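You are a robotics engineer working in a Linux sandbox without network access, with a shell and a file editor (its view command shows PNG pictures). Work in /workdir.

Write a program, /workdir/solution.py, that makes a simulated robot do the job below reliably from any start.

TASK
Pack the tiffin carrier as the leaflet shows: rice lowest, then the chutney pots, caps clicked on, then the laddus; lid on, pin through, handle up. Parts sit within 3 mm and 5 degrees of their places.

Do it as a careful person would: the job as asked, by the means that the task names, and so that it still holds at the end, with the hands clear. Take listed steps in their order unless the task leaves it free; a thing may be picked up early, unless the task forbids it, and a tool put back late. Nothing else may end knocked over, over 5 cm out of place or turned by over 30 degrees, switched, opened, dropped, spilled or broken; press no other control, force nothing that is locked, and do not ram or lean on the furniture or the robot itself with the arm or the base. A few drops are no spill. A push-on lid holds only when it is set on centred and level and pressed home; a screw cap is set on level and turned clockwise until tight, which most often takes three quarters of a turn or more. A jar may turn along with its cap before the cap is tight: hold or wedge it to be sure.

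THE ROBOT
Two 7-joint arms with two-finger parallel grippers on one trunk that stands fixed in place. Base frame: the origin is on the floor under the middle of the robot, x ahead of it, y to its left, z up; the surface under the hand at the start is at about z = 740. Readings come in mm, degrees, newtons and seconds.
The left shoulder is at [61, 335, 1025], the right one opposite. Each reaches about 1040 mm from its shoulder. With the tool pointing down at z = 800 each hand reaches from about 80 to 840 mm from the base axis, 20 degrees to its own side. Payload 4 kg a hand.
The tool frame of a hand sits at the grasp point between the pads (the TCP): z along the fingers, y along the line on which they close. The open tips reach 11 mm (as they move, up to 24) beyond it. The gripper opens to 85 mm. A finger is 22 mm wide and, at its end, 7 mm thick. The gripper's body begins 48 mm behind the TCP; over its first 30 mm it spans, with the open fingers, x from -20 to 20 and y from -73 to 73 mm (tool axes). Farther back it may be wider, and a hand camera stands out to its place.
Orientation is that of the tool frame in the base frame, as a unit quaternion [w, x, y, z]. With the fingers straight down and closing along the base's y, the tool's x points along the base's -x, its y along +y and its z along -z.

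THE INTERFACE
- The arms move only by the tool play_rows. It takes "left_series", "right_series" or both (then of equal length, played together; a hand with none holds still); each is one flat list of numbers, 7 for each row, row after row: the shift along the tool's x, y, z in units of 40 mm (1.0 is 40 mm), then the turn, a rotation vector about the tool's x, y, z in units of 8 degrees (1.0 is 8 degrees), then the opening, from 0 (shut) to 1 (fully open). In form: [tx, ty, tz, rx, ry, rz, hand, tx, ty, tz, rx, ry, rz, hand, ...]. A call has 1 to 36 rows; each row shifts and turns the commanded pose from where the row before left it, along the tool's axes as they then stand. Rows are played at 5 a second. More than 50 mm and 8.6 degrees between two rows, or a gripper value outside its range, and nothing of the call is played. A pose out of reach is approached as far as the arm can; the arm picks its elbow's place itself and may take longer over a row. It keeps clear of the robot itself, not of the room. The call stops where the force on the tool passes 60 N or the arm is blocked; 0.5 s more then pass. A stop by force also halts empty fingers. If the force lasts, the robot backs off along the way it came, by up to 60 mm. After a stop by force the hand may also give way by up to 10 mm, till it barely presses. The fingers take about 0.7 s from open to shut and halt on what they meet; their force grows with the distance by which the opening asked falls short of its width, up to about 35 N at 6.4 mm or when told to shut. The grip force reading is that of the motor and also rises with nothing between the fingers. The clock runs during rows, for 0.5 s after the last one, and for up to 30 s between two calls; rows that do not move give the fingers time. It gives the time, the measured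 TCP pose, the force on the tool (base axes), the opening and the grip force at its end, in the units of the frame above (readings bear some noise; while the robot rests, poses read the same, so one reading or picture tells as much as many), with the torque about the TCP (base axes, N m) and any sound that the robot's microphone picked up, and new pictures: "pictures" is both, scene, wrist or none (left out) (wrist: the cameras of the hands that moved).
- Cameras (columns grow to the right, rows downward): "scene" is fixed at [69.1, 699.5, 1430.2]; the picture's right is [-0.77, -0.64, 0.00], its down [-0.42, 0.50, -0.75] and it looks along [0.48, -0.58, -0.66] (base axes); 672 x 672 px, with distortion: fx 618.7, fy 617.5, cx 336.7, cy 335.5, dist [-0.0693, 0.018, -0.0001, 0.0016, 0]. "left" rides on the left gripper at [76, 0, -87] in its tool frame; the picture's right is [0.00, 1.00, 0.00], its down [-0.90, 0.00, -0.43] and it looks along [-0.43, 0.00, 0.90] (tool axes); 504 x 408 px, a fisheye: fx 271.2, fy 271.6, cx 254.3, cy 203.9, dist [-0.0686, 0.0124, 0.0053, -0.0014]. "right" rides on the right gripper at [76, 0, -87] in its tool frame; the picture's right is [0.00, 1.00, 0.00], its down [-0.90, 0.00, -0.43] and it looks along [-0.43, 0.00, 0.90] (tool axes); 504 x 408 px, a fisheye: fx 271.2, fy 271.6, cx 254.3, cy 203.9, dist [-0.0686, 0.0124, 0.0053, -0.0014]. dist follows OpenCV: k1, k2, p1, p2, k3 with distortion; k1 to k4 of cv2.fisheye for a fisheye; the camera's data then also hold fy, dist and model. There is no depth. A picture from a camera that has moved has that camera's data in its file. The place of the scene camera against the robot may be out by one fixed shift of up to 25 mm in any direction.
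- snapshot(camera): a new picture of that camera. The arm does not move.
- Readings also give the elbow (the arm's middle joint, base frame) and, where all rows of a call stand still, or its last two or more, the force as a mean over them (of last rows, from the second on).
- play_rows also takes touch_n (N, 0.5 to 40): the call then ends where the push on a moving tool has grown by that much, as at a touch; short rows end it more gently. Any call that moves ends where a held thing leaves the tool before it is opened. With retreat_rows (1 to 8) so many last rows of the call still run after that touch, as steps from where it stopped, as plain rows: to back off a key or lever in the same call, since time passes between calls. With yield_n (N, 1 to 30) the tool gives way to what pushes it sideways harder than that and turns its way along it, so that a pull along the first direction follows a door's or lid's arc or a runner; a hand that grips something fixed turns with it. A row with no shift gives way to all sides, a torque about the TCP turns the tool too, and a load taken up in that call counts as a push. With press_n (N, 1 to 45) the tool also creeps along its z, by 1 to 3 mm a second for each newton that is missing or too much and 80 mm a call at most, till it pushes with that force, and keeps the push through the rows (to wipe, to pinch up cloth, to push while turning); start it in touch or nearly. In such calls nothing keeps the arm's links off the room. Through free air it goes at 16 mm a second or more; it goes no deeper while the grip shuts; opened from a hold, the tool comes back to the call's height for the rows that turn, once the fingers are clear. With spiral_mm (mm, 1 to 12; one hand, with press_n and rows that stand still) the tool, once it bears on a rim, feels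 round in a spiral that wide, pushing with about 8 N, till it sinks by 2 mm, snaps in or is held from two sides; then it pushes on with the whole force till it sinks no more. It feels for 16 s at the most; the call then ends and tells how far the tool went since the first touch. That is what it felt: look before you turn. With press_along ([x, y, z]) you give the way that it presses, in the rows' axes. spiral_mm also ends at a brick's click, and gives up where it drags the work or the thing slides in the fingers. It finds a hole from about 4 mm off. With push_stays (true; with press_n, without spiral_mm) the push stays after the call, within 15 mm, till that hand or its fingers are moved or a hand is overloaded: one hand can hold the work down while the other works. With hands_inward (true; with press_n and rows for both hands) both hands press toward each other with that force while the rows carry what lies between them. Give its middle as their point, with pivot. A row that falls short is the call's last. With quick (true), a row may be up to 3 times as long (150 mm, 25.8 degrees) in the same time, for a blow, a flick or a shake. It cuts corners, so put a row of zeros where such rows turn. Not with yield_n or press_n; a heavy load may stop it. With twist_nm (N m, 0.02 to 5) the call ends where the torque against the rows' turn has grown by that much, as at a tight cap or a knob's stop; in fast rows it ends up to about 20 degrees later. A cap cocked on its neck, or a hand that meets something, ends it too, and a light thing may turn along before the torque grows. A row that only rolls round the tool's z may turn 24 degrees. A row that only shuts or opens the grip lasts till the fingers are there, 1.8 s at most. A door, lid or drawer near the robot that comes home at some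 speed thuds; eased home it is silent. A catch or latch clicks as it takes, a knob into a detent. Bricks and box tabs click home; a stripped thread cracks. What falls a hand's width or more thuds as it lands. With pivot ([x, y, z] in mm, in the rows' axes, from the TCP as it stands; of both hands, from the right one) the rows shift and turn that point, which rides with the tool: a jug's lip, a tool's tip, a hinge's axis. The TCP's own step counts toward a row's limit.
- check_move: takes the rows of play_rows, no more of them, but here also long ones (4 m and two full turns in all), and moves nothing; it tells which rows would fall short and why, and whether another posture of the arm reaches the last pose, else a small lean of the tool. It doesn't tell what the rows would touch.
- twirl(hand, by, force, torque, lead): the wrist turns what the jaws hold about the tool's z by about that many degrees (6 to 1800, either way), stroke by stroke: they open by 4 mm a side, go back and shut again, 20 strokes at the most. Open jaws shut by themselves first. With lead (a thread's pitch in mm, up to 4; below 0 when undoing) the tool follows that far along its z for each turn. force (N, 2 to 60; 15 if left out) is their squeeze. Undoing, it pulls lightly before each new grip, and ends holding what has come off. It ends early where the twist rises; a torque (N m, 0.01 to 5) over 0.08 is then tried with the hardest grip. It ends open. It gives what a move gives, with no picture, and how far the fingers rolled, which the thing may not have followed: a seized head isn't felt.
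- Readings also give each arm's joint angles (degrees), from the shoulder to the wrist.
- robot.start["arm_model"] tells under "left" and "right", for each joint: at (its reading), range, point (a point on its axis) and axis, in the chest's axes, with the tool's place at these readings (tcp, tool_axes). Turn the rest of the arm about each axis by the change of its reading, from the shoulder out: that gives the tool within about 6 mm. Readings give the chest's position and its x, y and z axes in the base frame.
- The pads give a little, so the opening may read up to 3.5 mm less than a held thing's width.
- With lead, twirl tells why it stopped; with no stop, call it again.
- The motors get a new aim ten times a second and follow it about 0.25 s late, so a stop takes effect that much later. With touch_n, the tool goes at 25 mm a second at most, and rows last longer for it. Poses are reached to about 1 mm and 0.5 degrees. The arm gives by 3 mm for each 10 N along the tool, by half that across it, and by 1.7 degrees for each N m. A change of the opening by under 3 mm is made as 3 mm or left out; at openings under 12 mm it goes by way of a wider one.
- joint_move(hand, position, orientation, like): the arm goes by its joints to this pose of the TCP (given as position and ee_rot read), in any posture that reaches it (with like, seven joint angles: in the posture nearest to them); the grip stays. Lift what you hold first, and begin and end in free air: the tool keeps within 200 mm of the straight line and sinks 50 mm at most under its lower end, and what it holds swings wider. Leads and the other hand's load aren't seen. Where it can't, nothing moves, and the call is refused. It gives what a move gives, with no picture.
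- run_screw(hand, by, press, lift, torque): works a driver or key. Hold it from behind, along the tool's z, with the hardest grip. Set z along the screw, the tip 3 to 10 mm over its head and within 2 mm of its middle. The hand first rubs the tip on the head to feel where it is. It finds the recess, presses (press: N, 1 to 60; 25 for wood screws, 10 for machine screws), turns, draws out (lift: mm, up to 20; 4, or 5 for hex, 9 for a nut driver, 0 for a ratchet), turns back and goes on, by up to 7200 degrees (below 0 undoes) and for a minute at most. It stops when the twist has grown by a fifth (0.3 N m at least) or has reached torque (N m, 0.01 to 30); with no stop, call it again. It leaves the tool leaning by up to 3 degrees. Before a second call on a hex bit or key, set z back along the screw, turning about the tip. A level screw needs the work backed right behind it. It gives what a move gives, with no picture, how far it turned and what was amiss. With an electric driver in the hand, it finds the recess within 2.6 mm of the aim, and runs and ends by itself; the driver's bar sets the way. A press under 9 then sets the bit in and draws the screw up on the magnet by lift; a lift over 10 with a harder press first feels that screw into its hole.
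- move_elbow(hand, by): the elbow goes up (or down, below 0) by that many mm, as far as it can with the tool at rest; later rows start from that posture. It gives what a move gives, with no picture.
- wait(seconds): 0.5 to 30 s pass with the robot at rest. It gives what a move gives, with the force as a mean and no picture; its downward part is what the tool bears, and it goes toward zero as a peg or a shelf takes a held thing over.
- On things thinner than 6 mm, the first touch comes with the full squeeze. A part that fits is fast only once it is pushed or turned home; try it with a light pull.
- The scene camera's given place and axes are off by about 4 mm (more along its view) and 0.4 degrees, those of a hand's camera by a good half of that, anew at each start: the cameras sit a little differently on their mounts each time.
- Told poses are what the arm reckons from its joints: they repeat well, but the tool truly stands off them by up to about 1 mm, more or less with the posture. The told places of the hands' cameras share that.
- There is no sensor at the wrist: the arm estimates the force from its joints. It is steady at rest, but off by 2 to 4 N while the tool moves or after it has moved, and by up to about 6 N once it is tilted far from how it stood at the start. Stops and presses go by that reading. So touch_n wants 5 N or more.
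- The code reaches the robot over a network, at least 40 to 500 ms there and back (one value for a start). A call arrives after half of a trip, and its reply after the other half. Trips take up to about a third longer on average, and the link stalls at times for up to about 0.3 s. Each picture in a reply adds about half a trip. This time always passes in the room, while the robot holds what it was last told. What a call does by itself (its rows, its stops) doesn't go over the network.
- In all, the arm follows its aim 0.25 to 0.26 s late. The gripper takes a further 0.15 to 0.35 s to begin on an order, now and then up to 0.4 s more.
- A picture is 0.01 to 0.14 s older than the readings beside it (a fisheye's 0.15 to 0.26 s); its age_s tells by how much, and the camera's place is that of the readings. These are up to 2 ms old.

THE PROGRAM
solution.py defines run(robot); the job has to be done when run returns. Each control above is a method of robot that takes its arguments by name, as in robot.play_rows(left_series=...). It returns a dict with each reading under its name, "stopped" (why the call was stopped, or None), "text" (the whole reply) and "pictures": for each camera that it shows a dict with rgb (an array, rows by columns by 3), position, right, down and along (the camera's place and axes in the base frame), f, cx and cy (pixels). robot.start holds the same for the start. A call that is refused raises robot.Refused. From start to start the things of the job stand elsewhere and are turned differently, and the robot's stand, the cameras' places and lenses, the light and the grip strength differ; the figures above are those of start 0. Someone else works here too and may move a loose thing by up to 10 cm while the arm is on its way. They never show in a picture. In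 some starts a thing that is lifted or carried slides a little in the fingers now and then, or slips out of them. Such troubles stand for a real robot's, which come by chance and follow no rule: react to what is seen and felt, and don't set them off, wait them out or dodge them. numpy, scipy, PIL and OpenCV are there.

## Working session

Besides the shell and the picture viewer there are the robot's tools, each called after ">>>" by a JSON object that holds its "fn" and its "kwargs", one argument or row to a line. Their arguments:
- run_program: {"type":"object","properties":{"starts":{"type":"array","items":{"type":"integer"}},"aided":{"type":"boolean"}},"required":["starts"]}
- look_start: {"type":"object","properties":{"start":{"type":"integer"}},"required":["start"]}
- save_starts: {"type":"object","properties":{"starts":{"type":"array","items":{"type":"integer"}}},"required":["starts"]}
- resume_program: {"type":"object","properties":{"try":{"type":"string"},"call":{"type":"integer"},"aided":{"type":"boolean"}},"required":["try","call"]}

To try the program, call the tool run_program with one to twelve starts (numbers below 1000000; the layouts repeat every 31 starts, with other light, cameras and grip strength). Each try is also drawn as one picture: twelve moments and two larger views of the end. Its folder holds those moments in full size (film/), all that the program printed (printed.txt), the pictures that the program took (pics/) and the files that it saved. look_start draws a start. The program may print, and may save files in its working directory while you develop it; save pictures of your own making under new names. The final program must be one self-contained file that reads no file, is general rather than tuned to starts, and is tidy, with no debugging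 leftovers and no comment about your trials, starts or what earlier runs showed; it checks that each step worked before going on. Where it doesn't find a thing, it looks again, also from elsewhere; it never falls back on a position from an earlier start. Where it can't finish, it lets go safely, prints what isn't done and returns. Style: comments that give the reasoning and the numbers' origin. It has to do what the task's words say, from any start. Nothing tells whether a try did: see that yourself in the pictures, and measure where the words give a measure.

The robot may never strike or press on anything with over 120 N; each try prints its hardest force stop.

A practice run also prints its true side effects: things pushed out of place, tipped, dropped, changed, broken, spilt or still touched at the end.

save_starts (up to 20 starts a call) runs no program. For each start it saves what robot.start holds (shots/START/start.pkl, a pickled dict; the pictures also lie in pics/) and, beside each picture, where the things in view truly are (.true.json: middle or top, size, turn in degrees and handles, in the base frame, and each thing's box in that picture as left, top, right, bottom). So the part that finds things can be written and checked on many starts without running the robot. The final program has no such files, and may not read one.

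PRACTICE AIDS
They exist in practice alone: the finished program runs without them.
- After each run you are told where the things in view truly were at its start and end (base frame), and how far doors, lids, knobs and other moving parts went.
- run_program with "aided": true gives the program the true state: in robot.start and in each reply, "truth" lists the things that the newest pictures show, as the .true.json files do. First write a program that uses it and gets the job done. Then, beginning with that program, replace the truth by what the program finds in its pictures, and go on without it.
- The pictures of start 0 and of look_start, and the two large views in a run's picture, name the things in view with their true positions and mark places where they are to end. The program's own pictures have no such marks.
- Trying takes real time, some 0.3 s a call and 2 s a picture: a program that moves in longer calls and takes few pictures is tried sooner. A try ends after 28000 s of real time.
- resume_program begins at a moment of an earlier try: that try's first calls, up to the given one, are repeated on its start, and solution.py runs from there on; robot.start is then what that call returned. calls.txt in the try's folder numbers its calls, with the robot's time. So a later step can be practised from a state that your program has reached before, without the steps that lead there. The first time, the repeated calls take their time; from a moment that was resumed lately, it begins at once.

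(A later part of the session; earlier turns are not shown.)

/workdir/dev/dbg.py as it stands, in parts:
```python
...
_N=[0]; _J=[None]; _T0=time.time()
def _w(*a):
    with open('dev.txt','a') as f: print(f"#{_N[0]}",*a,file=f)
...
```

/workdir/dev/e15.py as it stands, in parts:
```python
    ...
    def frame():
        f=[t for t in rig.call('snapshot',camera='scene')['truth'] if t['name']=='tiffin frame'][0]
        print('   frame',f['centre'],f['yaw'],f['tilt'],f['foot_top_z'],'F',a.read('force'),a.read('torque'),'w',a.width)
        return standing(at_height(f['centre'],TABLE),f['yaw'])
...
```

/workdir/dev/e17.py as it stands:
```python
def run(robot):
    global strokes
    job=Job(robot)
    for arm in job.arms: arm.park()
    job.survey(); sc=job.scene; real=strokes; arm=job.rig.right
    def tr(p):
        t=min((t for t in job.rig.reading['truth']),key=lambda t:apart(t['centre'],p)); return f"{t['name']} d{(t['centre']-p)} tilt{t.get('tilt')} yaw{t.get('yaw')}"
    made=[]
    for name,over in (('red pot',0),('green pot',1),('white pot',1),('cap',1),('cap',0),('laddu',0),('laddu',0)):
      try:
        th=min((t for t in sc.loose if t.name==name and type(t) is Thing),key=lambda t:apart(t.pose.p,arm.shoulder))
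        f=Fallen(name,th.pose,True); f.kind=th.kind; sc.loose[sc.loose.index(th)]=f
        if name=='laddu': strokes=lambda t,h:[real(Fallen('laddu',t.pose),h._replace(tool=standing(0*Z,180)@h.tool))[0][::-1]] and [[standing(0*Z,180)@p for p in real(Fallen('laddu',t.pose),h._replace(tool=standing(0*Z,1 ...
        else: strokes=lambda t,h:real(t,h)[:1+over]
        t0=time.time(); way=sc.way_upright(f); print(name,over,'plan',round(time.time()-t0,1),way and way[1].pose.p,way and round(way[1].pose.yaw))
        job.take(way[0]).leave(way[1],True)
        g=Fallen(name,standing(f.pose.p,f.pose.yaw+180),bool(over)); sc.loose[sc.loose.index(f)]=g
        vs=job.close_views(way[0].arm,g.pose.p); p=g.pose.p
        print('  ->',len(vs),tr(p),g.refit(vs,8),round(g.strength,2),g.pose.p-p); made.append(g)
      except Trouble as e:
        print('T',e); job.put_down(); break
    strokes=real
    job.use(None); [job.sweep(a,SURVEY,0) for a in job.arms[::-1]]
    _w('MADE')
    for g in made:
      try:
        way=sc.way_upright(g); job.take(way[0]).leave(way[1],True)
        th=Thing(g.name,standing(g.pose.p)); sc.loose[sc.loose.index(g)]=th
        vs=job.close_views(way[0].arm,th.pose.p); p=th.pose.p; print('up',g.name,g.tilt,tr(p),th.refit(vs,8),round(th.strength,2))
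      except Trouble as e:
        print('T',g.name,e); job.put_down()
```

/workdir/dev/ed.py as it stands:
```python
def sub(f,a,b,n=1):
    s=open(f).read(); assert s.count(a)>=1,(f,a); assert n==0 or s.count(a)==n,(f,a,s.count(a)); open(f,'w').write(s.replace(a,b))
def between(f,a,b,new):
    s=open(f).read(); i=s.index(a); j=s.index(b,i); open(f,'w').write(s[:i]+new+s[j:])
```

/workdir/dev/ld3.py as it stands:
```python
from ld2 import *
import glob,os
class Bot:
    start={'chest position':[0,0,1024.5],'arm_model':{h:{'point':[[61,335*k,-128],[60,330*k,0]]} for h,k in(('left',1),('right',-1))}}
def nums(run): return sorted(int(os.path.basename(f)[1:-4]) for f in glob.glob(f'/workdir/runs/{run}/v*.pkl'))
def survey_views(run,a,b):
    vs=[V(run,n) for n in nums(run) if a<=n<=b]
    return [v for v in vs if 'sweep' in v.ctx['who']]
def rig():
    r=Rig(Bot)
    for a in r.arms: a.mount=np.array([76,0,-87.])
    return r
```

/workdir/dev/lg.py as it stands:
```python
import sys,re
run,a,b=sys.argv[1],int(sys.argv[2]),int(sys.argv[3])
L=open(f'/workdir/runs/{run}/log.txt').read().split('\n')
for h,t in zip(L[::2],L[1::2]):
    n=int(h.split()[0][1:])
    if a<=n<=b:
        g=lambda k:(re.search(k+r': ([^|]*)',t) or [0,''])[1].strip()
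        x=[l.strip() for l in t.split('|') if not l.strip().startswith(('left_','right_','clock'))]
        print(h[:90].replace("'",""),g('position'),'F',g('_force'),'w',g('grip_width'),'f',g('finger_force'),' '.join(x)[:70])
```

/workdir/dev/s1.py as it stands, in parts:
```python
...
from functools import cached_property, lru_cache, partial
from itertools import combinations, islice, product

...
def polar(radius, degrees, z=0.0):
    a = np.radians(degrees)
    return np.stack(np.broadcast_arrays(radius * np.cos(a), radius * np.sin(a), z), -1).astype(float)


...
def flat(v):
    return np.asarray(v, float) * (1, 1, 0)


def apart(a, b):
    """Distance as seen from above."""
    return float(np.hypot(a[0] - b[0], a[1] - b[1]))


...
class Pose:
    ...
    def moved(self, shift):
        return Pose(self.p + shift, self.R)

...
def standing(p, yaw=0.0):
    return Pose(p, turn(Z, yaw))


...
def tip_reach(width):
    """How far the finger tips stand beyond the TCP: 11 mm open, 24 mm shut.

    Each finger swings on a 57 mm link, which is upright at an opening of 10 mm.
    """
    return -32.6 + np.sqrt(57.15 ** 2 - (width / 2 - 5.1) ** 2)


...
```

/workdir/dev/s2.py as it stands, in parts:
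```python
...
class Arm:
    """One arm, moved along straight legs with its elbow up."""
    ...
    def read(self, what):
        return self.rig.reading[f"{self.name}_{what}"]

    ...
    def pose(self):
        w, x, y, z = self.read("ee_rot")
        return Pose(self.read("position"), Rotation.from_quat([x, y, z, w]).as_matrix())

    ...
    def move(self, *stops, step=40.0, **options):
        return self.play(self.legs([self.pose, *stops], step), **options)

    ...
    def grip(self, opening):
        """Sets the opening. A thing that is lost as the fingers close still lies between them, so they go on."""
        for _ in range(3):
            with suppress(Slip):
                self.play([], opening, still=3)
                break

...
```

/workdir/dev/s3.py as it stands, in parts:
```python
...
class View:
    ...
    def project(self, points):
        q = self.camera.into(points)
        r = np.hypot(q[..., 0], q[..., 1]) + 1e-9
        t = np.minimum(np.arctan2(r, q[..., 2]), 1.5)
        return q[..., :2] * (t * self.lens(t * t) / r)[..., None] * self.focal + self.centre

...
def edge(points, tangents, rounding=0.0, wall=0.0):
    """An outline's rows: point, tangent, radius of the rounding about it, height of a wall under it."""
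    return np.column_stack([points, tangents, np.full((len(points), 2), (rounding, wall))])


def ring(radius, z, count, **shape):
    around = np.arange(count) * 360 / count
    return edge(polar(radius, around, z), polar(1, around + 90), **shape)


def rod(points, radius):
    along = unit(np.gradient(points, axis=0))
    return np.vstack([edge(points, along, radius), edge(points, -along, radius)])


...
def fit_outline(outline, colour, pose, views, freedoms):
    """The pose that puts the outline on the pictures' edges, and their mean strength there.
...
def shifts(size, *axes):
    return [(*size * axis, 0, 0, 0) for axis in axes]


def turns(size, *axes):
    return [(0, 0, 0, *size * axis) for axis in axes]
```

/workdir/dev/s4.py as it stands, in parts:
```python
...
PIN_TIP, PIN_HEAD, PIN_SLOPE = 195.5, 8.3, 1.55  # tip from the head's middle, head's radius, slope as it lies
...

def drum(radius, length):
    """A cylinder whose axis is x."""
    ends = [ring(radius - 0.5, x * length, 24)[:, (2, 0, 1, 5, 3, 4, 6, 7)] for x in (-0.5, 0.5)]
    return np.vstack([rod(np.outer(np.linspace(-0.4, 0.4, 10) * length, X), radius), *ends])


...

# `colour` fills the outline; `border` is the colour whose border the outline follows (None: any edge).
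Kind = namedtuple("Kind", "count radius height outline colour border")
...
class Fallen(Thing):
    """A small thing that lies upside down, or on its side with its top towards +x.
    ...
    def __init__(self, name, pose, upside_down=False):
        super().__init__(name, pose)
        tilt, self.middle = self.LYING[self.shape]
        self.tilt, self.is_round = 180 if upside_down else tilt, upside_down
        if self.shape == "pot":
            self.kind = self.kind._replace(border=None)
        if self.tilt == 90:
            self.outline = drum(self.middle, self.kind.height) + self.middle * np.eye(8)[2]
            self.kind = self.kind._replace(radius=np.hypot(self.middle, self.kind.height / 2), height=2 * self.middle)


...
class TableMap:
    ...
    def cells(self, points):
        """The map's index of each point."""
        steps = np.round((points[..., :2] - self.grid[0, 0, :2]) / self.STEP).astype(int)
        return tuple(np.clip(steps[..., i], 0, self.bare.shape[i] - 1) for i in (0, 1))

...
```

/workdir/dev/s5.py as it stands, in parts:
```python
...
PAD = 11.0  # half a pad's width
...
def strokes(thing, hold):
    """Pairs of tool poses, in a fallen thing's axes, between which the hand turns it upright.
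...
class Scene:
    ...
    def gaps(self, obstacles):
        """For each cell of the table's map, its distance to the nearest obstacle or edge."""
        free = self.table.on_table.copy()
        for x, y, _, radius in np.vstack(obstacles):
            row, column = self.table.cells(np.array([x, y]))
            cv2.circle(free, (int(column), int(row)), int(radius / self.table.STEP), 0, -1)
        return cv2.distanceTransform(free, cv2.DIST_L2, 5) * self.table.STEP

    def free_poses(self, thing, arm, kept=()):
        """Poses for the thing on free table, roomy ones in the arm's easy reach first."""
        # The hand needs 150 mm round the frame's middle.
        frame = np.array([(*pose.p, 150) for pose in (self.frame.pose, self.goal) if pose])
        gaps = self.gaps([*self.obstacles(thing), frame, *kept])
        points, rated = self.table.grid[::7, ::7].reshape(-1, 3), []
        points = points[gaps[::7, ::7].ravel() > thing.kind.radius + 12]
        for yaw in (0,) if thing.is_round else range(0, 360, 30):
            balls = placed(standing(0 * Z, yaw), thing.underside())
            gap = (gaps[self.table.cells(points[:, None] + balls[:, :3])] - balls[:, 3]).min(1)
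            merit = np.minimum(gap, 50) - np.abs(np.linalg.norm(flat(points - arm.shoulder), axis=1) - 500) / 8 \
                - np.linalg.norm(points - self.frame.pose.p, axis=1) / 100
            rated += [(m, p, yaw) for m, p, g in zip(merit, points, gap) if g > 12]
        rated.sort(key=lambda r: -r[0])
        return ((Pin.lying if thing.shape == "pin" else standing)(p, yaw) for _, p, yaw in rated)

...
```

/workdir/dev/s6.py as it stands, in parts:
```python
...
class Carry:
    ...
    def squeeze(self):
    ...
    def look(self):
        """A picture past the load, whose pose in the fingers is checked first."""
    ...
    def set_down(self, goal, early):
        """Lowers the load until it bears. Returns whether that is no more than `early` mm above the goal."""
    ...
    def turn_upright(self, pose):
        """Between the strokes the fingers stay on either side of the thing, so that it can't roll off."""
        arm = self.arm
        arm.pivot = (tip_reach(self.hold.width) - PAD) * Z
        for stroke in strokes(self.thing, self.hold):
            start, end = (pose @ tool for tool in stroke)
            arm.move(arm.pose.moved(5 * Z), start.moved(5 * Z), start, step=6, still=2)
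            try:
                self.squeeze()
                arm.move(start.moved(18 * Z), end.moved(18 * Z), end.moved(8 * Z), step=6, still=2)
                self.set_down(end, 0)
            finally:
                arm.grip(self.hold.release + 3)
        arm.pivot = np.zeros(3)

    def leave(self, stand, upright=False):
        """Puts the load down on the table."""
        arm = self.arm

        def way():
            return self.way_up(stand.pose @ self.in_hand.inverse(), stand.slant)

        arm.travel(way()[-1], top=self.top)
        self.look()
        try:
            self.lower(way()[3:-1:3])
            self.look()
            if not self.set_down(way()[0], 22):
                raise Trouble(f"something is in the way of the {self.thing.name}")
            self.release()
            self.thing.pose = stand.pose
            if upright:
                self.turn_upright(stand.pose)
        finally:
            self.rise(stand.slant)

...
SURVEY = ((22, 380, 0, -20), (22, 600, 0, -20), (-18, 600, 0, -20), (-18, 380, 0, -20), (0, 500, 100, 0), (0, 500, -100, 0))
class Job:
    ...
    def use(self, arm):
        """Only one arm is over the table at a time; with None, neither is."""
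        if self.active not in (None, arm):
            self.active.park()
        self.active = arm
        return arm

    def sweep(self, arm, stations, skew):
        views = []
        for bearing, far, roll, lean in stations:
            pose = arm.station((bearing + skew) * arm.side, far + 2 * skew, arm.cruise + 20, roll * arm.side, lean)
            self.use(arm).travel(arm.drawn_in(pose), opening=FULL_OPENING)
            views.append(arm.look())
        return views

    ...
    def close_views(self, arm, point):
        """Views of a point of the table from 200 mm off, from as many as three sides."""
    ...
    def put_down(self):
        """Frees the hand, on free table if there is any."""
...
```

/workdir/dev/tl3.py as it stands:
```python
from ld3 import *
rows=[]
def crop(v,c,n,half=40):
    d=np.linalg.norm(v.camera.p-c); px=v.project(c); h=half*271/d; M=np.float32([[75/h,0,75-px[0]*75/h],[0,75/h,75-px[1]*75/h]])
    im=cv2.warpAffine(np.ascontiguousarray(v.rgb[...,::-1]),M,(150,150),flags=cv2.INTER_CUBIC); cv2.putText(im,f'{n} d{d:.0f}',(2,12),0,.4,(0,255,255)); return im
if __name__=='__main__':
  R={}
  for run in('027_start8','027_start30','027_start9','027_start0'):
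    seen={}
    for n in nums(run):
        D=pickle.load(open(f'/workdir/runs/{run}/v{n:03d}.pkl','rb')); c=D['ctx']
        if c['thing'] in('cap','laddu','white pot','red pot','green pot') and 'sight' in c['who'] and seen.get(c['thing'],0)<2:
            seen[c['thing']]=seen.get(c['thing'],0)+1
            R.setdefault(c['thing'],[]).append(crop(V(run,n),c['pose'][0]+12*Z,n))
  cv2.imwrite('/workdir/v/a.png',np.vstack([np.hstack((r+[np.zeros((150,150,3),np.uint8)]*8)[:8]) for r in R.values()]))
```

```bash
cd /workdir/runs; sed -n '/take red/,$p' 028_start1/dev.txt | cut -c1-170; sed -n '/take green/,$p' 028_start7/dev.txt | cut -c1-170; cd ../dev; python lg.py 028_start1 92 108 | cut -c1-160
```

```text
#51 take red pot right [ 567.3 -329.5] lean0  t=166 real=119
#53   fit red pot h280 s0.63 d[0.5 0.2 0. ] e[ 0.8 -0.4  0. ] 
#55   fit red pot h97 s0.65 d[-0.8 -0.6  0. ] e[-0.  -0.9  0. ] 
#59   close w45.6 f18.1 off[-0.5  0.   0.4]
#60 leave red pot t=182
#62   look load e[-0.4 -0.4 -0.3] tilt1 w45.6 slid0.0
#66   look load e[ 0.2 -0.4 -0. ] w45.6 slid0.0
#68   set_down [-0.2  0.1  0.1] 
#75   set_down [-0.1  0.1  1.8] EARLY
#85 take green pot right [446.1 -38.6] lean0  t=258 real=194
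#88   fit green pot h280 s0.55 d[ 0.2 -0.1  0. ] e[-0.7 -0.7  0. ] 
#90   fit green pot h97 s0.56 d[ 0.4 -0.2  0. ] e[-0.3 -0.9  0. ] 
#94   close w45.6 f19.0 off[ 1.2  0.  -0.4]
#95 leave green pot t=278
#98   look load e[ 0.7  0.3 -0.3] w45.6 slid0.0
#100 TEXT ['heard: thud', 'stopped in row 18 (right hand): the held thing left the tool; the commanded pose is now the measured one']
#100 TROUBLE ['leave', 'lower', 'feel', 'move'] h146 the right arm was stopped in row 18 (right hand): the held thing left the tool
#101 put_down  t=292
#132 MADE
#132 take red pot right [ 504. -562.] lean0  t=357 real=268
#135   fit red pot h280 s0.17 d[0. 0. 0.] e[ 3.  -1.  -0.5] tilt88 FAIL
#135 TROUBLE ['run', 'take', '_t', 'take'] h280 the red pot is no longer where it was
#135 put_down  t=366
#88 take green pot right [ 469.4 -461.1] lean0  t=297 real=218
#90   fit green pot h280 s0.58 d[-0.4 -0.4  0. ] e[ 0.  -0.5  0. ] 
#92   fit green pot h97 s0.61 d[0.2 0.  0. ] e[ 0.2 -0.5  0. ] 
#96   close w45.6 f18.6 off[-0.4  0.   0.6]
#97 leave green pot t=318
#100   look load e[0.1 0.1 0.2] w45.6 slid0.0
#104   look load e[-0.1 -0.7  0.9] w45.6 slid0.0
#106   set_down [-0.1  0.4  0.5] 
#113   set_down [ 0.1 -0.   1.2] EARLY
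#121   set_down [0.4 0.3 1.1] EARLY
#92 snapshot {camera: right}  F  w  f  taken
#93 play_rows {right_series: 3} [445.8, -39.5, 776.5] F [0.9, 0.6, -0.6] w 45.6 f 19.0 
#94 snapshot {camera: right}  F  w  f  taken
#95 play_rows {right_series: 14} [446.1, -39.0, 1019.9] F [-0.3, 2.1, -1.3] w 45.6 f 19.0 
#96 play_rows {right_series: 16} [524.9, -352.9, 1020.3] F [-0.3, 0.6, -1.0] w 45.6 f 19.1 
#97 move_elbow {hand: right, by: 150} [525.2, -352.7, 1020.0] F [-0.5, 0.9, -1.2] w 45.6 f 19.0 right hand out of reach, approached as far as the arm can: row 1
#98 snapshot {camera: right}  F  w  f  taken
#99 play_rows {right_series: 15, touch_n: 6} [525.7, -352.1, 960.8] F [1.6, 1.4, 0.2] w 45.6 f 18.3 
#100 play_rows {right_series: 18, touch_n: 6} [526.1, -353.6, 885.8] F [-0.6, 1.3, 1.0] w 42.4 f 0.0 heard: thud stopped in row 18 (right hand): the held thing 
#101 play_rows {right_series: 9} [525.6, -353.5, 1020.1] F [-0.2, 1.6, -1.1] w 42.4 f 0.1 
#102 play_rows {right_series: 3} [525.6, -353.5, 1020.0] F [-0.2, 1.5, -1.0] w 51.6 f 0.0 
#103 play_rows {right_series: 8} [459.1, -350.5, 1110.9] F [-0.7, 0.9, -2.1] w 51.6 f 0.1 
#104 joint_move {hand: right, position: [366.41777724759123, -587.2150438746157, 113 [366.3, -587.8, 1129.9] F [1.2, 1.8, -0.6] w 51.6 f 0.1 
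#105 play_rows {left_series: 14} [412.4, 472.2, 1040.7] F [1.1, 1.5, -3.0] w 85.2 f 0.1 
#106 snapshot {camera: left}  F  w  f  taken
#107 play_rows {left_series: 11} [616.1, 555.3, 1039.6] F [0.4, 2.3, -1.4] w 85.2 f 0.1 
#108 snapshot {camera: left}  F  w  f  taken
```

View /workdir/runs/028_start7/film.png

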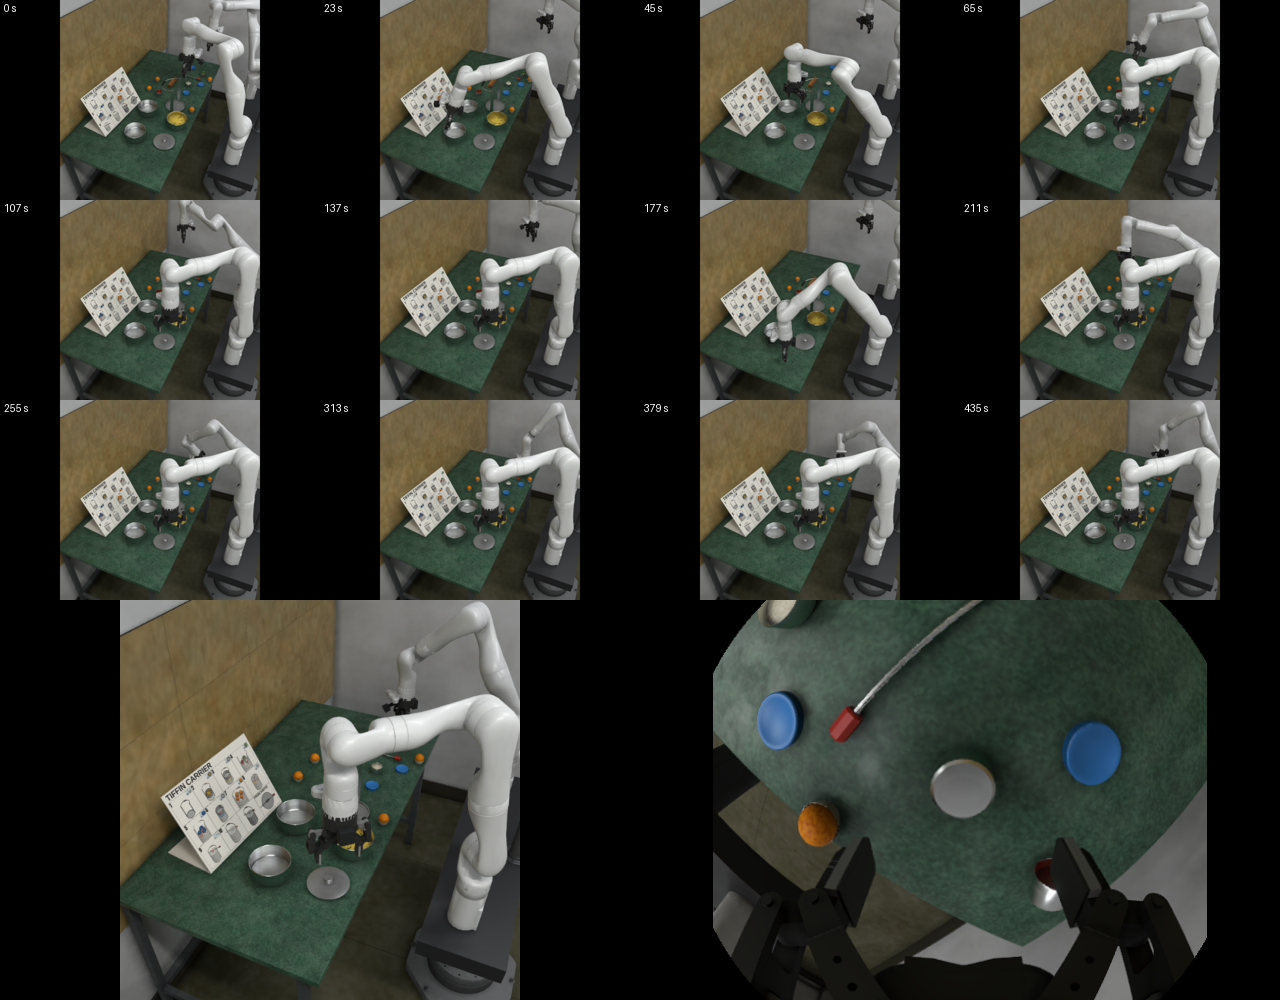

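```bash
cd /workdir/dev
cat > tl6.py <<'E'
from tl3 import *
from tl3 import crop
rows=[]
for run,c,yaw,ns in(('028_start1',(501,-561,763),148,(79,85)),('028_start7',(483,-605,763),120,(79,88))):
    L=[n for n in nums(run) if n>=ns[0]]; r=[]
    for n in L:
        v=V(run,n); px=v.project(c)
        if 25<px[0]<480 and 25<px[1]<330 and len(r)<8 and (n<=ns[1] or np.linalg.norm(v.camera.p-c)>300): r.append(crop(v,np.array(c,float),n))
    rows.append(np.hstack((r+[np.zeros((150,150,3),np.uint8)]*8)[:8]))
r=[crop(V('028_start7',n),np.array((504,-478,755.)),n) for n in nums('028_start7') if n>122]
rows.append(np.hstack((r+[np.zeros((150,150,3),np.uint8)]*8)[:8]))
cv2.imwrite('/workdir/v/a.png',np.vstack(rows))
print([(n,len(V('028_start7',n).truth or [])) for n in nums('028_start7') if n>95])
E
python tl6.py
```

```text
[(96, 16), (100, 16), (104, 16), (127, 0), (129, 0), (131, 0)]
```

View /workdir/v/a.png

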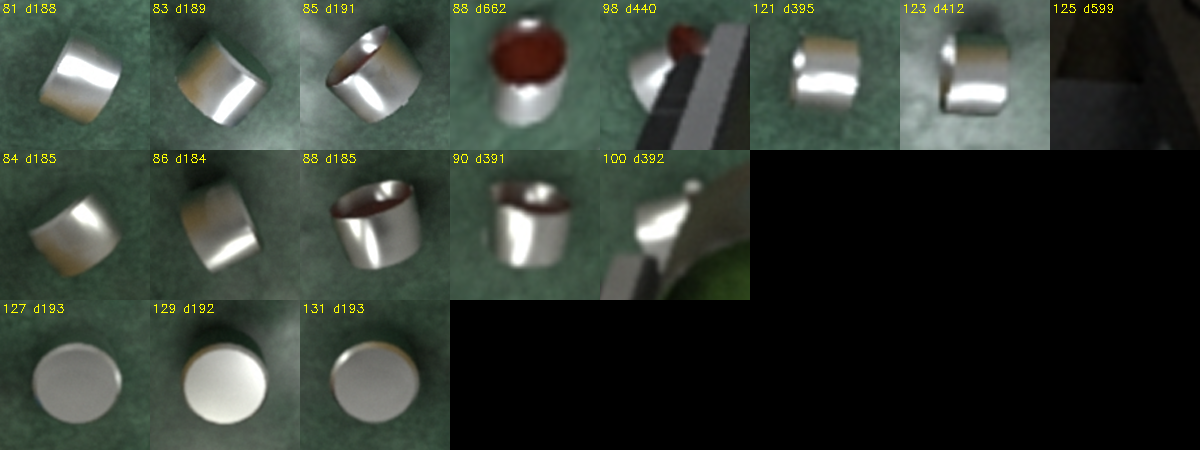

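```bash
cd /workdir/dev; cat > tl7.py <<'E'
from tl3 import *
def arc(r,x,a,b,n):
    t=np.linspace(a,b,n); P=polar(r,t,x)[:,(2,0,1)]; T=polar(1,t+90)[:,(2,0,1)]; return edge(P+22.5*Z,T)
for run,c,yaw,ns in(('028_start1',(501,-561),148,(81,83,85)),('028_start7',(483,-605),120,(84,86,88))):
    vs=[V(run,n) for n in ns]
    for nm,o in(('drum',drum(22.5,30)+22.5*np.eye(8)[2]),('arcs',np.vstack([arc(22.5,15,25,155,16),arc(21.5,-15,25,155,16)])),('arcs14',np.vstack([arc(22.5,14.5,25,155,16),arc(21.5,-14,25,155,16)])),('asym',np.vstack([arc(22.5,14.5,25,155,16),arc(22.5,14.5,205,335,8),arc(21.5,-14,25,155,16)]))):
        R=[]
        for y in range(0,360,20):
            p,s=fit_outline(o,None,standing((c[0]+4,c[1]-3,740),y),vs,shifts(8,X,Y)+turns(12,Z)); R.append((round(s,2),round(p.yaw),p.p[:2]-c))
        R.sort(key=lambda r:-r[0]); print(run,nm,R[:3],R[6][0])
    print([round(fit_outline(ring(22.5,29,48),None,standing((*c,740)),vs,shifts(8,X,Y))[1],2)])
vs=[V('028_start7',n) for n in (127,129,131)]
for r,z in((22.5,29),(22,28),(21.5,29),(21,30),(20,30)): print(r,z,round(fit_outline(ring(r,z,48),None,standing((504,-478,740)),vs,shifts(8,X,Y))[1],2))
E
python tl7.py | sed 's/np.float64//g; s/array//g'; grep -n "take red" -A12 ../runs/028_start1/dev.txt | head -0
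```

```text
028_start1 drum [((0.18), 62, ([0. , 1.1])), ((0.18), 62, ([0., 1.])), ((0.18), -118, ([0. , 1.1]))] 0.1
028_start1 arcs [((0.33), 60, ([-1.1,  0.7])), ((0.3), 58, ([ 0.4, -0. ])), ((0.3), 62, ([0.9, 0.1]))] 0.12
028_start1 arcs14 [((0.28), 60, ([0.2, 0.7])), ((0.27), 62, ([0.3, 0.6])), ((0.26), 58, ([-0.7,  0.9]))] 0.13
028_start1 asym [((0.23), 60, ([0.5, 0.6])), ((0.22), 62, ([0.3, 0.6])), ((0.21), 58, ([1.3, 0.2]))] 0.12
[(0.15)]
028_start7 drum [((0.18), 34, ([ 1. , -0.8])), ((0.18), 35, ([ 1.2, -0.9])), ((0.18), -146, ([ 1. , -0.8]))] 0.11
028_start7 arcs [((0.36), 33, ([ 0.4, -0.4])), ((0.36), 34, ([ 0.5, -0.6])), ((0.31), -147, ([ 0.1, -0.1]))] 0.12
028_start7 arcs14 [((0.33), 36, ([ 1.5, -1.3])), ((0.33), 36, ([ 1.4, -1.2])), ((0.32), -144, ([ 1.6, -0.8]))] 0.12
028_start7 asym [((0.27), 36, ([ 1.4, -1. ])), ((0.27), 36, ([ 1.4, -1. ])), ((0.26), -144, ([ 1.8, -1. ]))] 0.11
[(0.14)]
22.5 29 0.41
22 28 0.48
21.5 29 0.43
21 30 0.41
20 30 0.4
```

```bash
cd /workdir/dev; cat > p3.py <<'E'
from ed import *
f='s4.py' if 'def drum' in open('s4.py').read() else 's3.py'
between(f,'def drum(radius','# `colour` fills','''def hoop(radius, x, count):
    """A ring about the x axis."""
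    return ring(radius, x, count)[:, (2, 0, 1, 5, 3, 4, 6, 7)]


def pin_outline():
    """The pin's origin is the middle of its head, its x towards the tip."""
    return np.vstack([rod(np.outer(np.linspace(-10, 10, 10), X), PIN_HEAD),
                      rod(np.outer(np.linspace(18, PIN_TIP - 4, 36), X), 2.4),
                      *(hoop(PIN_HEAD - 0.5, x, 24) for x in (-12.5, 12.5))])


''')
sub('s4.py','''            self.outline = drum(self.middle, self.kind.height) + self.middle * np.eye(8)[2]
            self.kind = self.kind._replace(radius=np.hypot(self.middle, self.kind.height / 2), height=2 * self.middle)
''','''            # Only the upper arcs of its ends show well; a pot's foot is 1 mm the smaller.
            half = self.kind.height / 2
            ends = np.vstack([hoop(self.middle, half, 44), hoop(self.middle - (self.shape == "pot"), -half, 44)])
            self.outline = ends[ends[:, 2] > 0.4 * self.middle] + self.middle * np.eye(8)[2]
            self.kind = self.kind._replace(radius=np.hypot(self.middle, half), height=2 * self.middle, border=None)
''')
sub('s5.py','''        points, rated = self.table.grid[::7, ::7].reshape(-1, 3), []
        points = points[gaps[::7, ::7].ravel() > thing.kind.radius + 12]
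''','''        points, rated = self.table.grid[::7, ::7][gaps[::7, ::7] > thing.kind.radius + 12], []
        inside = np.minimum(self.gaps([])[self.table.cells(points)], 130)  # from the edge, what falls could roll off
''')
sub('s5.py','''            merit = np.minimum(gap, 50) - np.abs(np.linalg.norm(flat(points - arm.shoulder), axis=1) - 500) / 8 \\
                - np.linalg.norm(points - self.frame.pose.p, axis=1) / 100
''','''            merit = np.minimum(gap, 50) + inside / 4 - np.linalg.norm(points - self.frame.pose.p, axis=1) / 100 \\
                - np.abs(np.linalg.norm(flat(points - arm.shoulder), axis=1) - 500) / 8
''')
sub('s5.py','for x, y, _, radius in np.vstack(obstacles):','for x, y, _, radius in chain(*obstacles):')
sub('s1.py','import combinations, islice','import chain, combinations, islice')
sub('e17.py','''        t=min((t for t in job.rig.reading['truth']),key=lambda t:apart(t['centre'],p)); return f''','''        t=min((t for t in job.rig.reading['truth']),key=lambda t:apart(t['centre'],p),default=None); return t and f''')
sub('e17.py',"(('red pot',0),('green pot',1),('white pot',1),('cap',1),('cap',0),('laddu',0),('laddu',0))","(('laddu',0),('cap',0),('cap',1),('white pot',0),('laddu',0),('red pot',1))")
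sub('e17.py',"        f=Fallen(name,th.pose,True);","        job.close_views(arm,th.pose.p); print('upright views',_N[0],name,th.pose.p)\n        f=Fallen(name,th.pose,True);")
sub('e17.py',"print('  ->',len(vs),","print('  ->',_N[0],len(vs),p,round(g.pose.yaw),")
sub('e17.py',"print('up',g.name","print('up',_N[0],p,g.name")
sub('e17.py',"print('T',e); job.put_down(); break","print('T',e); job.put_down()")
E
python p3.py; bash mk2.sh s1.py s2.py s3.py s4.py s5.py s6.py dbg.py e17.py; python -c "
import runpy; runpy.run_path('/workdir/solution.py')"
```

```text
(no output)
```

>>> {"fn": "run_program", "kwargs": {
  "starts": [7,9,33],
  "aided": true
}}

```text
start 7: the program ran to its end; ended at 1455 s after 456 calls; force stops 0; side effects: none; picture: runs/029_start7/film.png
truly, at the start (base frame, mm): tiffin frame middle [543.0, 18.0, 843.0], turned -89.0 degrees; rice tier middle [468.0, 183.0, 767.0], turned -88.0 degrees; tiffin tier middle [702.0, 150.0, 767.0], turned -88.0 degrees; tiffin tier middle [674.0, 396.0, 767.0], turned -117.0 degrees; chutney pot middle [469.0, -461.0, 755.0], turned 99.0 degrees; chutney pot middle [712.0, -65.0, 755.0], turned 111.0 degrees; chutney pot middle [536.0, -264.0, 755.0], turned -176.0 degrees; laddu middle [807.0, -84.0, 759.0], turned 152.0 degrees; laddu middle [394.0, -403.0, 759.0], turned 115.0 degrees; laddu middle [413.0, 21.0, 759.0], turned 99.0 degrees; laddu middle [799.0, -226.0, 759.0], turned 55.0 degrees; tiffin lid middle [482.0, 369.0, 755.0], turned -86.0 degrees; locking pin middle [573.0, -391.0, 746.0], turned 173.0 degrees; blue pot cap middle [521.0, -162.0, 745.0], turned -93.0 degrees; blue pot cap middle [445.0, -317.0, 745.0], turned 109.0 degrees; blue pot cap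 middle [590.0, -542.0, 745.0], turned 80.0 degrees
truly, at the end (base frame, mm): tiffin frame middle [543.0, 18.0, 843.0], turned -89.0 degrees; rice tier middle [468.0, 183.0, 767.0], turned -88.0 degrees; tiffin tier middle [702.0, 150.0, 767.0], turned -88.0 degrees; tiffin tier middle [674.0, 396.0, 767.0], turned -117.0 degrees; chutney pot middle [469.0, -461.0, 755.0], turned 99.0 degrees; chutney pot middle [669.0, -486.0, 755.0], turned 108.0 degrees; chutney pot middle [523.0, -205.0, 755.0], turned 116.0 degrees; laddu middle [807.0, -84.0, 759.0], turned 152.0 degrees; laddu middle [502.0, -559.0, 759.0], turned 82.0 degrees; laddu middle [569.0, -291.0, 759.0], turned -27.0 degrees; laddu middle [799.0, -226.0, 759.0], turned 55.0 degrees; tiffin lid middle [482.0, 369.0, 755.0], turned -86.0 degrees; locking pin middle [573.0, -391.0, 746.0], turned 173.0 degrees; blue pot cap middle [555.0, -422.0, 745.0], turned 57.0 degrees; blue pot cap middle [471.0, -255.0, 745.0], turned 109.0 degrees; blue pot cap middle [590.0, -542.0, 745.0], turned 80.0 degrees
upright views 61 laddu [ 394.3 -402.7  740. ]
laddu 0 plan 0.1 [ 504. -562.  740.] -108
  -> 96 3 [ 504. -562.  740.] 72 laddu d[ 3. -3. 19.] tilt71 yaw145.0 True 0.37 [ 3.5 -2.9  0. ]
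upright views 103 cap [ 444.5 -317.1  740. ]
cap 0 plan 0.1 [ 567. -457.  740.] -72
T the cap is no longer where it was
upright views 118 cap [ 520.9 -161.9  740. ]
cap 1 plan 0.1 [ 567. -457.  740.] -72
T the fingers missed the cap
upright views 156 white pot [ 536.4 -264.6  740. ]
white pot 0 plan 0.1 [ 546. -226.  740.] -36
  -> 191 3 [ 546. -226.  740.] 144 chutney pot d[-2.  0. 23.] tilt88 yaw-123.0 True 0.34 [-1.4  0.1  0. ]
upright views 201 laddu [412.3  20.9 740. ]
laddu 0 plan 0.1 [ 588. -310.  740.] 108
  -> 238 3 [ 588. -310.  740.] -72 laddu d[ 4.  5. 19.] tilt71 yaw-155.0 True 0.37 [5.3 3.9 0. ]
upright views 243 red pot [712.8 -66.1 740. ]
red pot 1 plan 0.1 [ 672. -478.  740.] -96
  -> 285 3 [ 672. -478.  740.] 84 None True 0.42 [-0.1  1.3  0. ]
up 347 [ 504. -562.  740.] laddu 71 None True 0.57
up 382 [ 525. -205.  740.] white pot 90 None True 0.43
up 413 [ 567. -289.  740.] laddu 71 None True 0.58
up 456 [ 672. -478.  740.] red pot 180 chutney pot d[-3. -8. 15.] tilt0 yaw108.0 True 0.59

start 9: the program ran to its end; ended at 1433 s after 481 calls; force stops 0; side effects: none; picture: runs/029_start9/film.png
truly, at the start (base frame, mm): tiffin frame middle [596.0, 58.0, 843.0], turned 87.0 degrees; rice tier middle [454.0, 295.0, 767.0], turned 41.0 degrees; tiffin tier middle [682.0, 288.0, 767.0], turned -86.0 degrees; tiffin tier middle [669.0, 470.0, 767.0], turned -101.0 degrees; chutney pot middle [439.0, -108.0, 755.0], turned -165.0 degrees; chutney pot middle [758.0, 61.0, 755.0], turned 157.0 degrees; chutney pot middle [430.0, -368.0, 755.0], turned -113.0 degrees; laddu middle [750.0, -71.0, 759.0], turned 29.0 degrees; laddu middle [457.0, -178.0, 759.0], turned -15.0 degrees; laddu middle [539.0, -292.0, 759.0], turned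 89.0 degrees; laddu middle [658.0, -298.0, 759.0], turned 146.0 degrees; tiffin lid middle [479.0, 517.0, 755.0], turned 83.0 degrees; locking pin middle [833.0, -163.0, 746.0], turned -105.0 degrees; blue pot cap middle [800.0, -302.0, 745.0], turned 13.0 degrees; blue pot cap middle [439.0, 49.0, 745.0], turned 103.0 degrees; blue pot cap middle [440.0, -282.0, 745.0], turned 133.0 degrees
truly, at the end (base frame, mm): tiffin frame middle [596.0, 58.0, 843.0], turned 87.0 degrees; rice tier middle [454.0, 295.0, 767.0], turned 41.0 degrees; tiffin tier middle [682.0, 288.0, 767.0], turned -86.0 degrees; tiffin tier middle [669.0, 470.0, 767.0], turned -101.0 degrees; chutney pot middle [631.0, -497.0, 755.0], turned 91.0 degrees; chutney pot middle [588.0, -353.0, 755.0], turned 156.0 degrees; laddu middle [750.0, -71.0, 759.0], turned 29.0 degrees; laddu middle [546.0, -268.0, 759.0], turned 79.0 degrees; laddu middle [658.0, -298.0, 759.0], turned 146.0 degrees; tiffin lid middle [479.0, 517.0, 755.0], turned 83.0 degrees; locking pin middle [833.0, -163.0, 746.0], turned -105.0 degrees; blue pot cap middle [800.0, -302.0, 745.0], turned 13.0 degrees; blue pot cap middle [507.0, 679.0, 745.0], turned -93.0 degrees; blue pot cap middle [546.0, -436.0, 745.0], turned -170.0 degrees; pin rest middle [673.0, -150.0, 752.0], turned -90.0 degrees
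upright views 61 laddu [ 457.4 -179.3  740. ]
laddu 0 plan 0.1 [ 525. -163.  740.] -36
  -> 93 3 [ 525. -163.  740.] 144 laddu d[ 2. -2. 19.] tilt71 yaw55.0 True 0.35 [ 1.6 -2.6  0. ]
upright views 100 cap [ 440.4 -283.   740. ]
cap 0 plan 0.1 [ 546. -436.  740.] -108
  -> 134 3 [ 546. -436.  740.] 72 blue pot cap d[-1.  0. 27.] tilt90 yaw162.0 True 0.42 [-1.4 -0.9  0. ]
upright views 143 cap [438.9  47.7 740. ]
cap 1 plan 0.7 [525. 656. 740.] -60
T the fingers missed the cap
upright views 184 white pot [ 430.4 -369.   740. ]
white pot 0 plan 0.1 [ 651. -394.  740.] -84
  -> 220 3 [ 651. -394.  740.] 96 chutney pot d[ 0.  1. 23.] tilt88 yaw3.0 True 0.33 [ 0.5 -0.2  0. ]
upright views 227 laddu [ 539.  -292.9  740. ]
laddu 0 plan 0.1 [ 546. -268.  740.] -108
  -> 259 3 [ 546. -268.  740.] 72 laddu d[-1. -3. 19.] tilt71 yaw117.0 True 0.35 [-0.5 -3.1  0. ]
upright views 269 red pot [759.   60.3 740. ]
red pot 1 plan 0.2 [ 630. -499.  740.] -132
  -> 312 3 [ 630. -499.  740.] 48 chutney pot d[ 1.  0. 15.] tilt180 yaw95.0 True 0.4 [ 0.8 -0.1  0. ]
up 371 [ 525. -163.  740.] laddu 71 laddu d[ 2.  2. 19.] tilt0 yaw31.0 True 0.56
up 404 [ 546. -436.  740.] cap 90 blue pot cap d[0. 0. 5.] tilt0 yaw-170.0 True 0.7
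up 440 [ 588. -352.  740.] white pot 90 chutney pot d[ 0. -1. 15.] tilt0 yaw156.0 True 0.51
up 471 [ 546. -268.  740.] laddu 71 laddu d[ 0.  0. 19.] tilt0 yaw79.0 True 0.55
T red pot the right arm was stopped in row 6 (right hand): the held thing left the tool

start 33: the program ran to its end; ended at 1356 s after 445 calls; force stops 0; side effects: none; picture: runs/029_start33/film.png
truly, at the start (base frame, mm): tiffin frame middle [600.0, -43.0, 843.0], turned -93.0 degrees; rice tier middle [452.0, 154.0, 767.0], turned 19.0 degrees; tiffin tier middle [636.0, 127.0, 767.0], turned -94.0 degrees; tiffin tier middle [641.0, 325.0, 767.0], turned -85.0 degrees; chutney pot middle [446.0, -321.0, 755.0], turned 159.0 degrees; chutney pot middle [464.0, -100.0, 755.0], turned -61.0 degrees; chutney pot middle [765.0, -339.0, 755.0], turned -122.0 degrees; laddu middle [511.0, -242.0, 759.0], turned 55.0 degrees; laddu middle [723.0, -108.0, 759.0], turned 5.0 degrees; laddu middle [550.0, -442.0, 759.0], turned 45.0 degrees; laddu middle [492.0, -508.0, 759.0], turned -96.0 degrees; tiffin lid middle [457.0, 351.0, 755.0], turned -72.0 degrees; locking pin middle [794.0, -95.0, 746.0], turned 82.0 degrees; blue pot cap middle [846.0, -44.0, 745.0], turned 117.0 degrees; blue pot cap middle [609.0, -267.0, 745.0], turned 4.0 degrees; blue pot cap middle [446.0, -432.0, 745.0], turned 179.0 degrees
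truly, at the end (base frame, mm): tiffin frame middle [600.0, -43.0, 843.0], turned -93.0 degrees; rice tier middle [452.0, 154.0, 767.0], turned 19.0 degrees; tiffin tier middle [636.0, 127.0, 767.0], turned -94.0 degrees; tiffin tier middle [641.0, 325.0, 767.0], turned -85.0 degrees; chutney pot middle [446.0, -321.0, 755.0], turned 159.0 degrees; chutney pot middle [609.0, -625.0, 755.0], turned -156.0 degrees; chutney pot middle [609.0, -520.0, 755.0], turned -42.0 degrees; laddu middle [476.0, -455.0, 758.0], turned -136.0 degrees; laddu middle [723.0, -108.0, 759.0], turned 5.0 degrees; laddu middle [550.0, -442.0, 759.0], turned 45.0 degrees; laddu middle [656.0, -447.0, 759.0], turned -41.0 degrees; tiffin lid middle [457.0, 351.0, 755.0], turned -72.0 degrees; locking pin middle [794.0, -95.0, 746.0], turned 82.0 degrees; blue pot cap middle [846.0, -44.0, 745.0], turned 117.0 degrees; blue pot cap middle [545.0, -268.0, 745.0], turned -30.0 degrees; blue pot cap middle [504.0, -577.0, 745.0], turned 92.0 degrees
upright views 59 laddu [ 511.  -241.7  740. ]
laddu 0 plan 0.1 [ 567. -352.  740.] -60
  -> 91 3 [ 567. -352.  740.] 120 laddu d[ 1. -4. 19.] tilt71 yaw76.0 True 0.37 [ 0.8 -3.1  0. ]
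upright views 98 cap [ 446.2 -431.4  740. ]
cap 0 plan 0.1 [ 504. -604.  740.] -144
  -> 133 3 [ 504. -604.  740.] 36 blue pot cap d[ 0.  0. 27.] tilt90 yaw126.0 True 0.43 [-0.1  0.2  0. ]
upright views 141 cap [ 609.6 -267.1  740. ]
cap 1 plan 0.1 [ 546. -268.  740.] 108
T the right arm was stopped in row 9 (right hand): the held thing left the tool
upright views 162 white pot [ 765.1 -339.   740. ]
white pot 0 plan 0.1 [ 609. -520.  740.] -108
  -> 196 3 [ 609. -520.  740.] 72 chutney pot d[-8.  2. 23.] tilt88 yaw161.0 True 0.3 [-8.3  2.2  0. ]
upright views 203 laddu [ 492.5 -507.3  740. ]
laddu 0 plan 0.1 [ 651. -436.  740.] -108
  -> 236 3 [ 651. -436.  740.] 72 laddu d[ 2. -4. 19.] tilt71 yaw-65.0 True 0.38 [ 2.2 -3.5  0. ]
upright views 246 red pot [ 464.4 -100.3  740. ]
red pot 1 plan 0.2 [ 630. -625.  740.] -120
  -> 289 3 [ 630. -625.  740.] 60 chutney pot d[ 1.  0. 15.] tilt180 yaw110.0 True 0.41 [1.4 0.3 0. ]
T laddu the right arm was stopped in row 8 (right hand): the held thing left the tool
T cap the fingers missed the cap
up 393 [ 609. -520.  740.] white pot 90 chutney pot d[ 0.  0. 15.] tilt0 yaw-42.0 True 0.52
T laddu the right arm was stopped in row 5 (right hand): the held thing left the tool
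up 445 [ 609. -625.  740.] red pot 180 chutney pot d[ 0.  0. 15.] tilt0 yaw-156.0 True 0.6
```

```bash
cd /workdir/dev; for s in 7 9 33; do grep -n "missed" -B7 ../runs/029_start$s/dev.txt | cut -c1-130 | grep -v "fit\|look" ; done; n=$(grep "missed" ../runs/029_start7/dev.txt | head -1 | sed 's/#\([0-9]*\).*/\1/'); python lg.py 029_start7 $((n-12)) $((n+2)) | cut -c1-130
```

```text
19-#126   close w52.9 f28.9 off[0.4 0.  0.4]
20-#127 leave cap t=422
23-#135   set_down [0.3 0.  0.5] 
24-#142   set_down [0.5 0.5 0.1] EARLY
25:#146 TROUBLE ['run', 'h', 'leave', 'turn_upright'] h32 the fingers missed the cap
23-#153   close w52.4 f33.2 off[0.1 0.  0.4]
24-#154 leave cap t=482
27-#162   set_down [-0.  -1.1  1.6] 
28-#169   set_down [0.  0.7 1.7] EARLY
29:#173 TROUBLE ['run', 'h', 'leave', 'turn_upright'] h33 the fingers missed the cap
70-#344   close w52.4 f32.9 off[0.3 0.  0.1]
71-#345 leave cap t=1062
74-#354   set_down [-0.1 -0.2  0.4] 
75:#357 TROUBLE ['run', 'h', 'leave', 'turn_upright'] h32 the fingers missed the cap
#134 play_rows {right_series: 31, touch_n: 6} [567.3, -457.5, 765.8] F [0.9, -0.6, 1.1] w 52.9 f 28.8 stopped in row 21 (right han
#135 play_rows {right_series: 14, touch_n: 6} [567.4, -457.4, 765.8] F [0.5, 0.4, 1.1] w 52.9 f 28.6 stopped in row 4 (right hand)
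#136 play_rows {right_series: 3} [567.4, -457.4, 765.7] F [0.6, 0.2, 0.7] w 57.5 f 0.0 
#137 play_rows {right_series: 24} [568.9, -462.8, 762.9] F [2.4, 0.5, 0.3] w 57.5 f 0.2 
#138 play_rows {right_series: 3} [569.0, -463.0, 763.2] F [2.5, 0.4, 0.3] w 52.9 f 27.7 
#139 play_rows {right_series: 36} [561.1, -440.3, 789.4] F [2.2, -0.9, 1.8] w 52.9 f 28.2 
#140 play_rows {right_series: 4} [562.0, -440.6, 781.6] F [1.6, -0.9, 3.3] w 52.9 f 28.9 
#141 play_rows {right_series: 17, touch_n: 6} [562.2, -440.0, 774.0] F [1.7, -0.6, 3.0] w 52.9 f 28.2 stopped in row 7 (right hand
#142 play_rows {right_series: 14, touch_n: 6} [562.1, -439.8, 773.9] F [1.6, -0.3, 2.8] w 52.9 f 28.6 stopped in row 4 (right hand
#143 play_rows {right_series: 3} [562.1, -440.1, 773.9] F [2.2, 0.0, 2.8] w 61.6 f 0.0 
#144 play_rows {right_series: 36} [573.1, -475.0, 772.9] F [2.5, 0.7, 0.2] w 61.6 f 0.0 
#145 play_rows {right_series: 2} [573.1, -475.0, 772.9] F [2.5, 0.7, 0.1] w 61.6 f 0.1 
#146 play_rows {right_series: 3} [573.0, -474.8, 772.0] F [2.2, 0.7, -0.4] w 44.8 f 0.1 
#147 play_rows {right_series: 3} [573.0, -474.8, 772.0] F [2.1, 0.7, -0.4] w 61.6 f 0.1 
#148 play_rows {right_series: 14} [460.6, -441.5, 1020.6] F [3.4, 1.9, -0.5] w 61.6 f 0.2 
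```

```bash
cd /workdir/dev; cat > p4.py <<'E'
from ed import *
between('s6.py','        arm.pivot = (tip_reach(self.hold.width) - PAD) * Z','    def leave','''        arm.pivot = (tip_reach(self.hold.width) - PAD) * Z
        arm.grip(self.hold.opening)  # the least brush topples a cap that stands on its rim
        for stroke in strokes(self.thing, self.hold):
            start, end = (pose @ tool for tool in stroke)
            arm.move(arm.pose.moved(3 * Z), start.moved(3 * Z), start, step=6, still=2)
            try:
                self.squeeze()
                arm.move(start.moved(18 * Z), end.moved(18 * Z), end.moved(8 * Z), step=6, still=2)
                self.set_down(end, 0)
            finally:
                arm.grip(self.hold.opening)
        arm.pivot = np.zeros(3)

''')
s=open('e17.py').read()
s=s.replace("(('laddu',0),('cap',0),('cap',1),('white pot',0),('laddu',0),('red pot',1))","(('cap',1),('cap',1),('cap',1))").replace("        job.close_views(arm,th.pose.p); print('upright views',_N[0],name,th.pose.p)\n","")
s=s.replace("    job.use(None); [job.sweep(a,SURVEY,0) for a in job.arms[::-1]]\n","")
s+='''
_g=Arm.grip
def _gg(self,o):
    tu=any(f.name=='turn_upright' for f in traceback.extract_stack())
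    if tu and o<55: v=self.look(); _w('  before close',[(t['centre'],t.get('tilt')) for t in v.truth or [] if apart(t['centre'],self.pose.p)<60])
    _g(self,o)
    if tu and o>55: v=self.look(); _w('  after open',[(t['centre'],t.get('tilt')) for t in v.truth or [] if apart(t['centre'],self.pose.p)<60])
Arm.grip=_gg
'''
open('e18.py','w').write(s)
E
python p4.py; bash mk2.sh s1.py s2.py s3.py s4.py s5.py s6.py dbg.py e18.py
```

```text
(no output)
```

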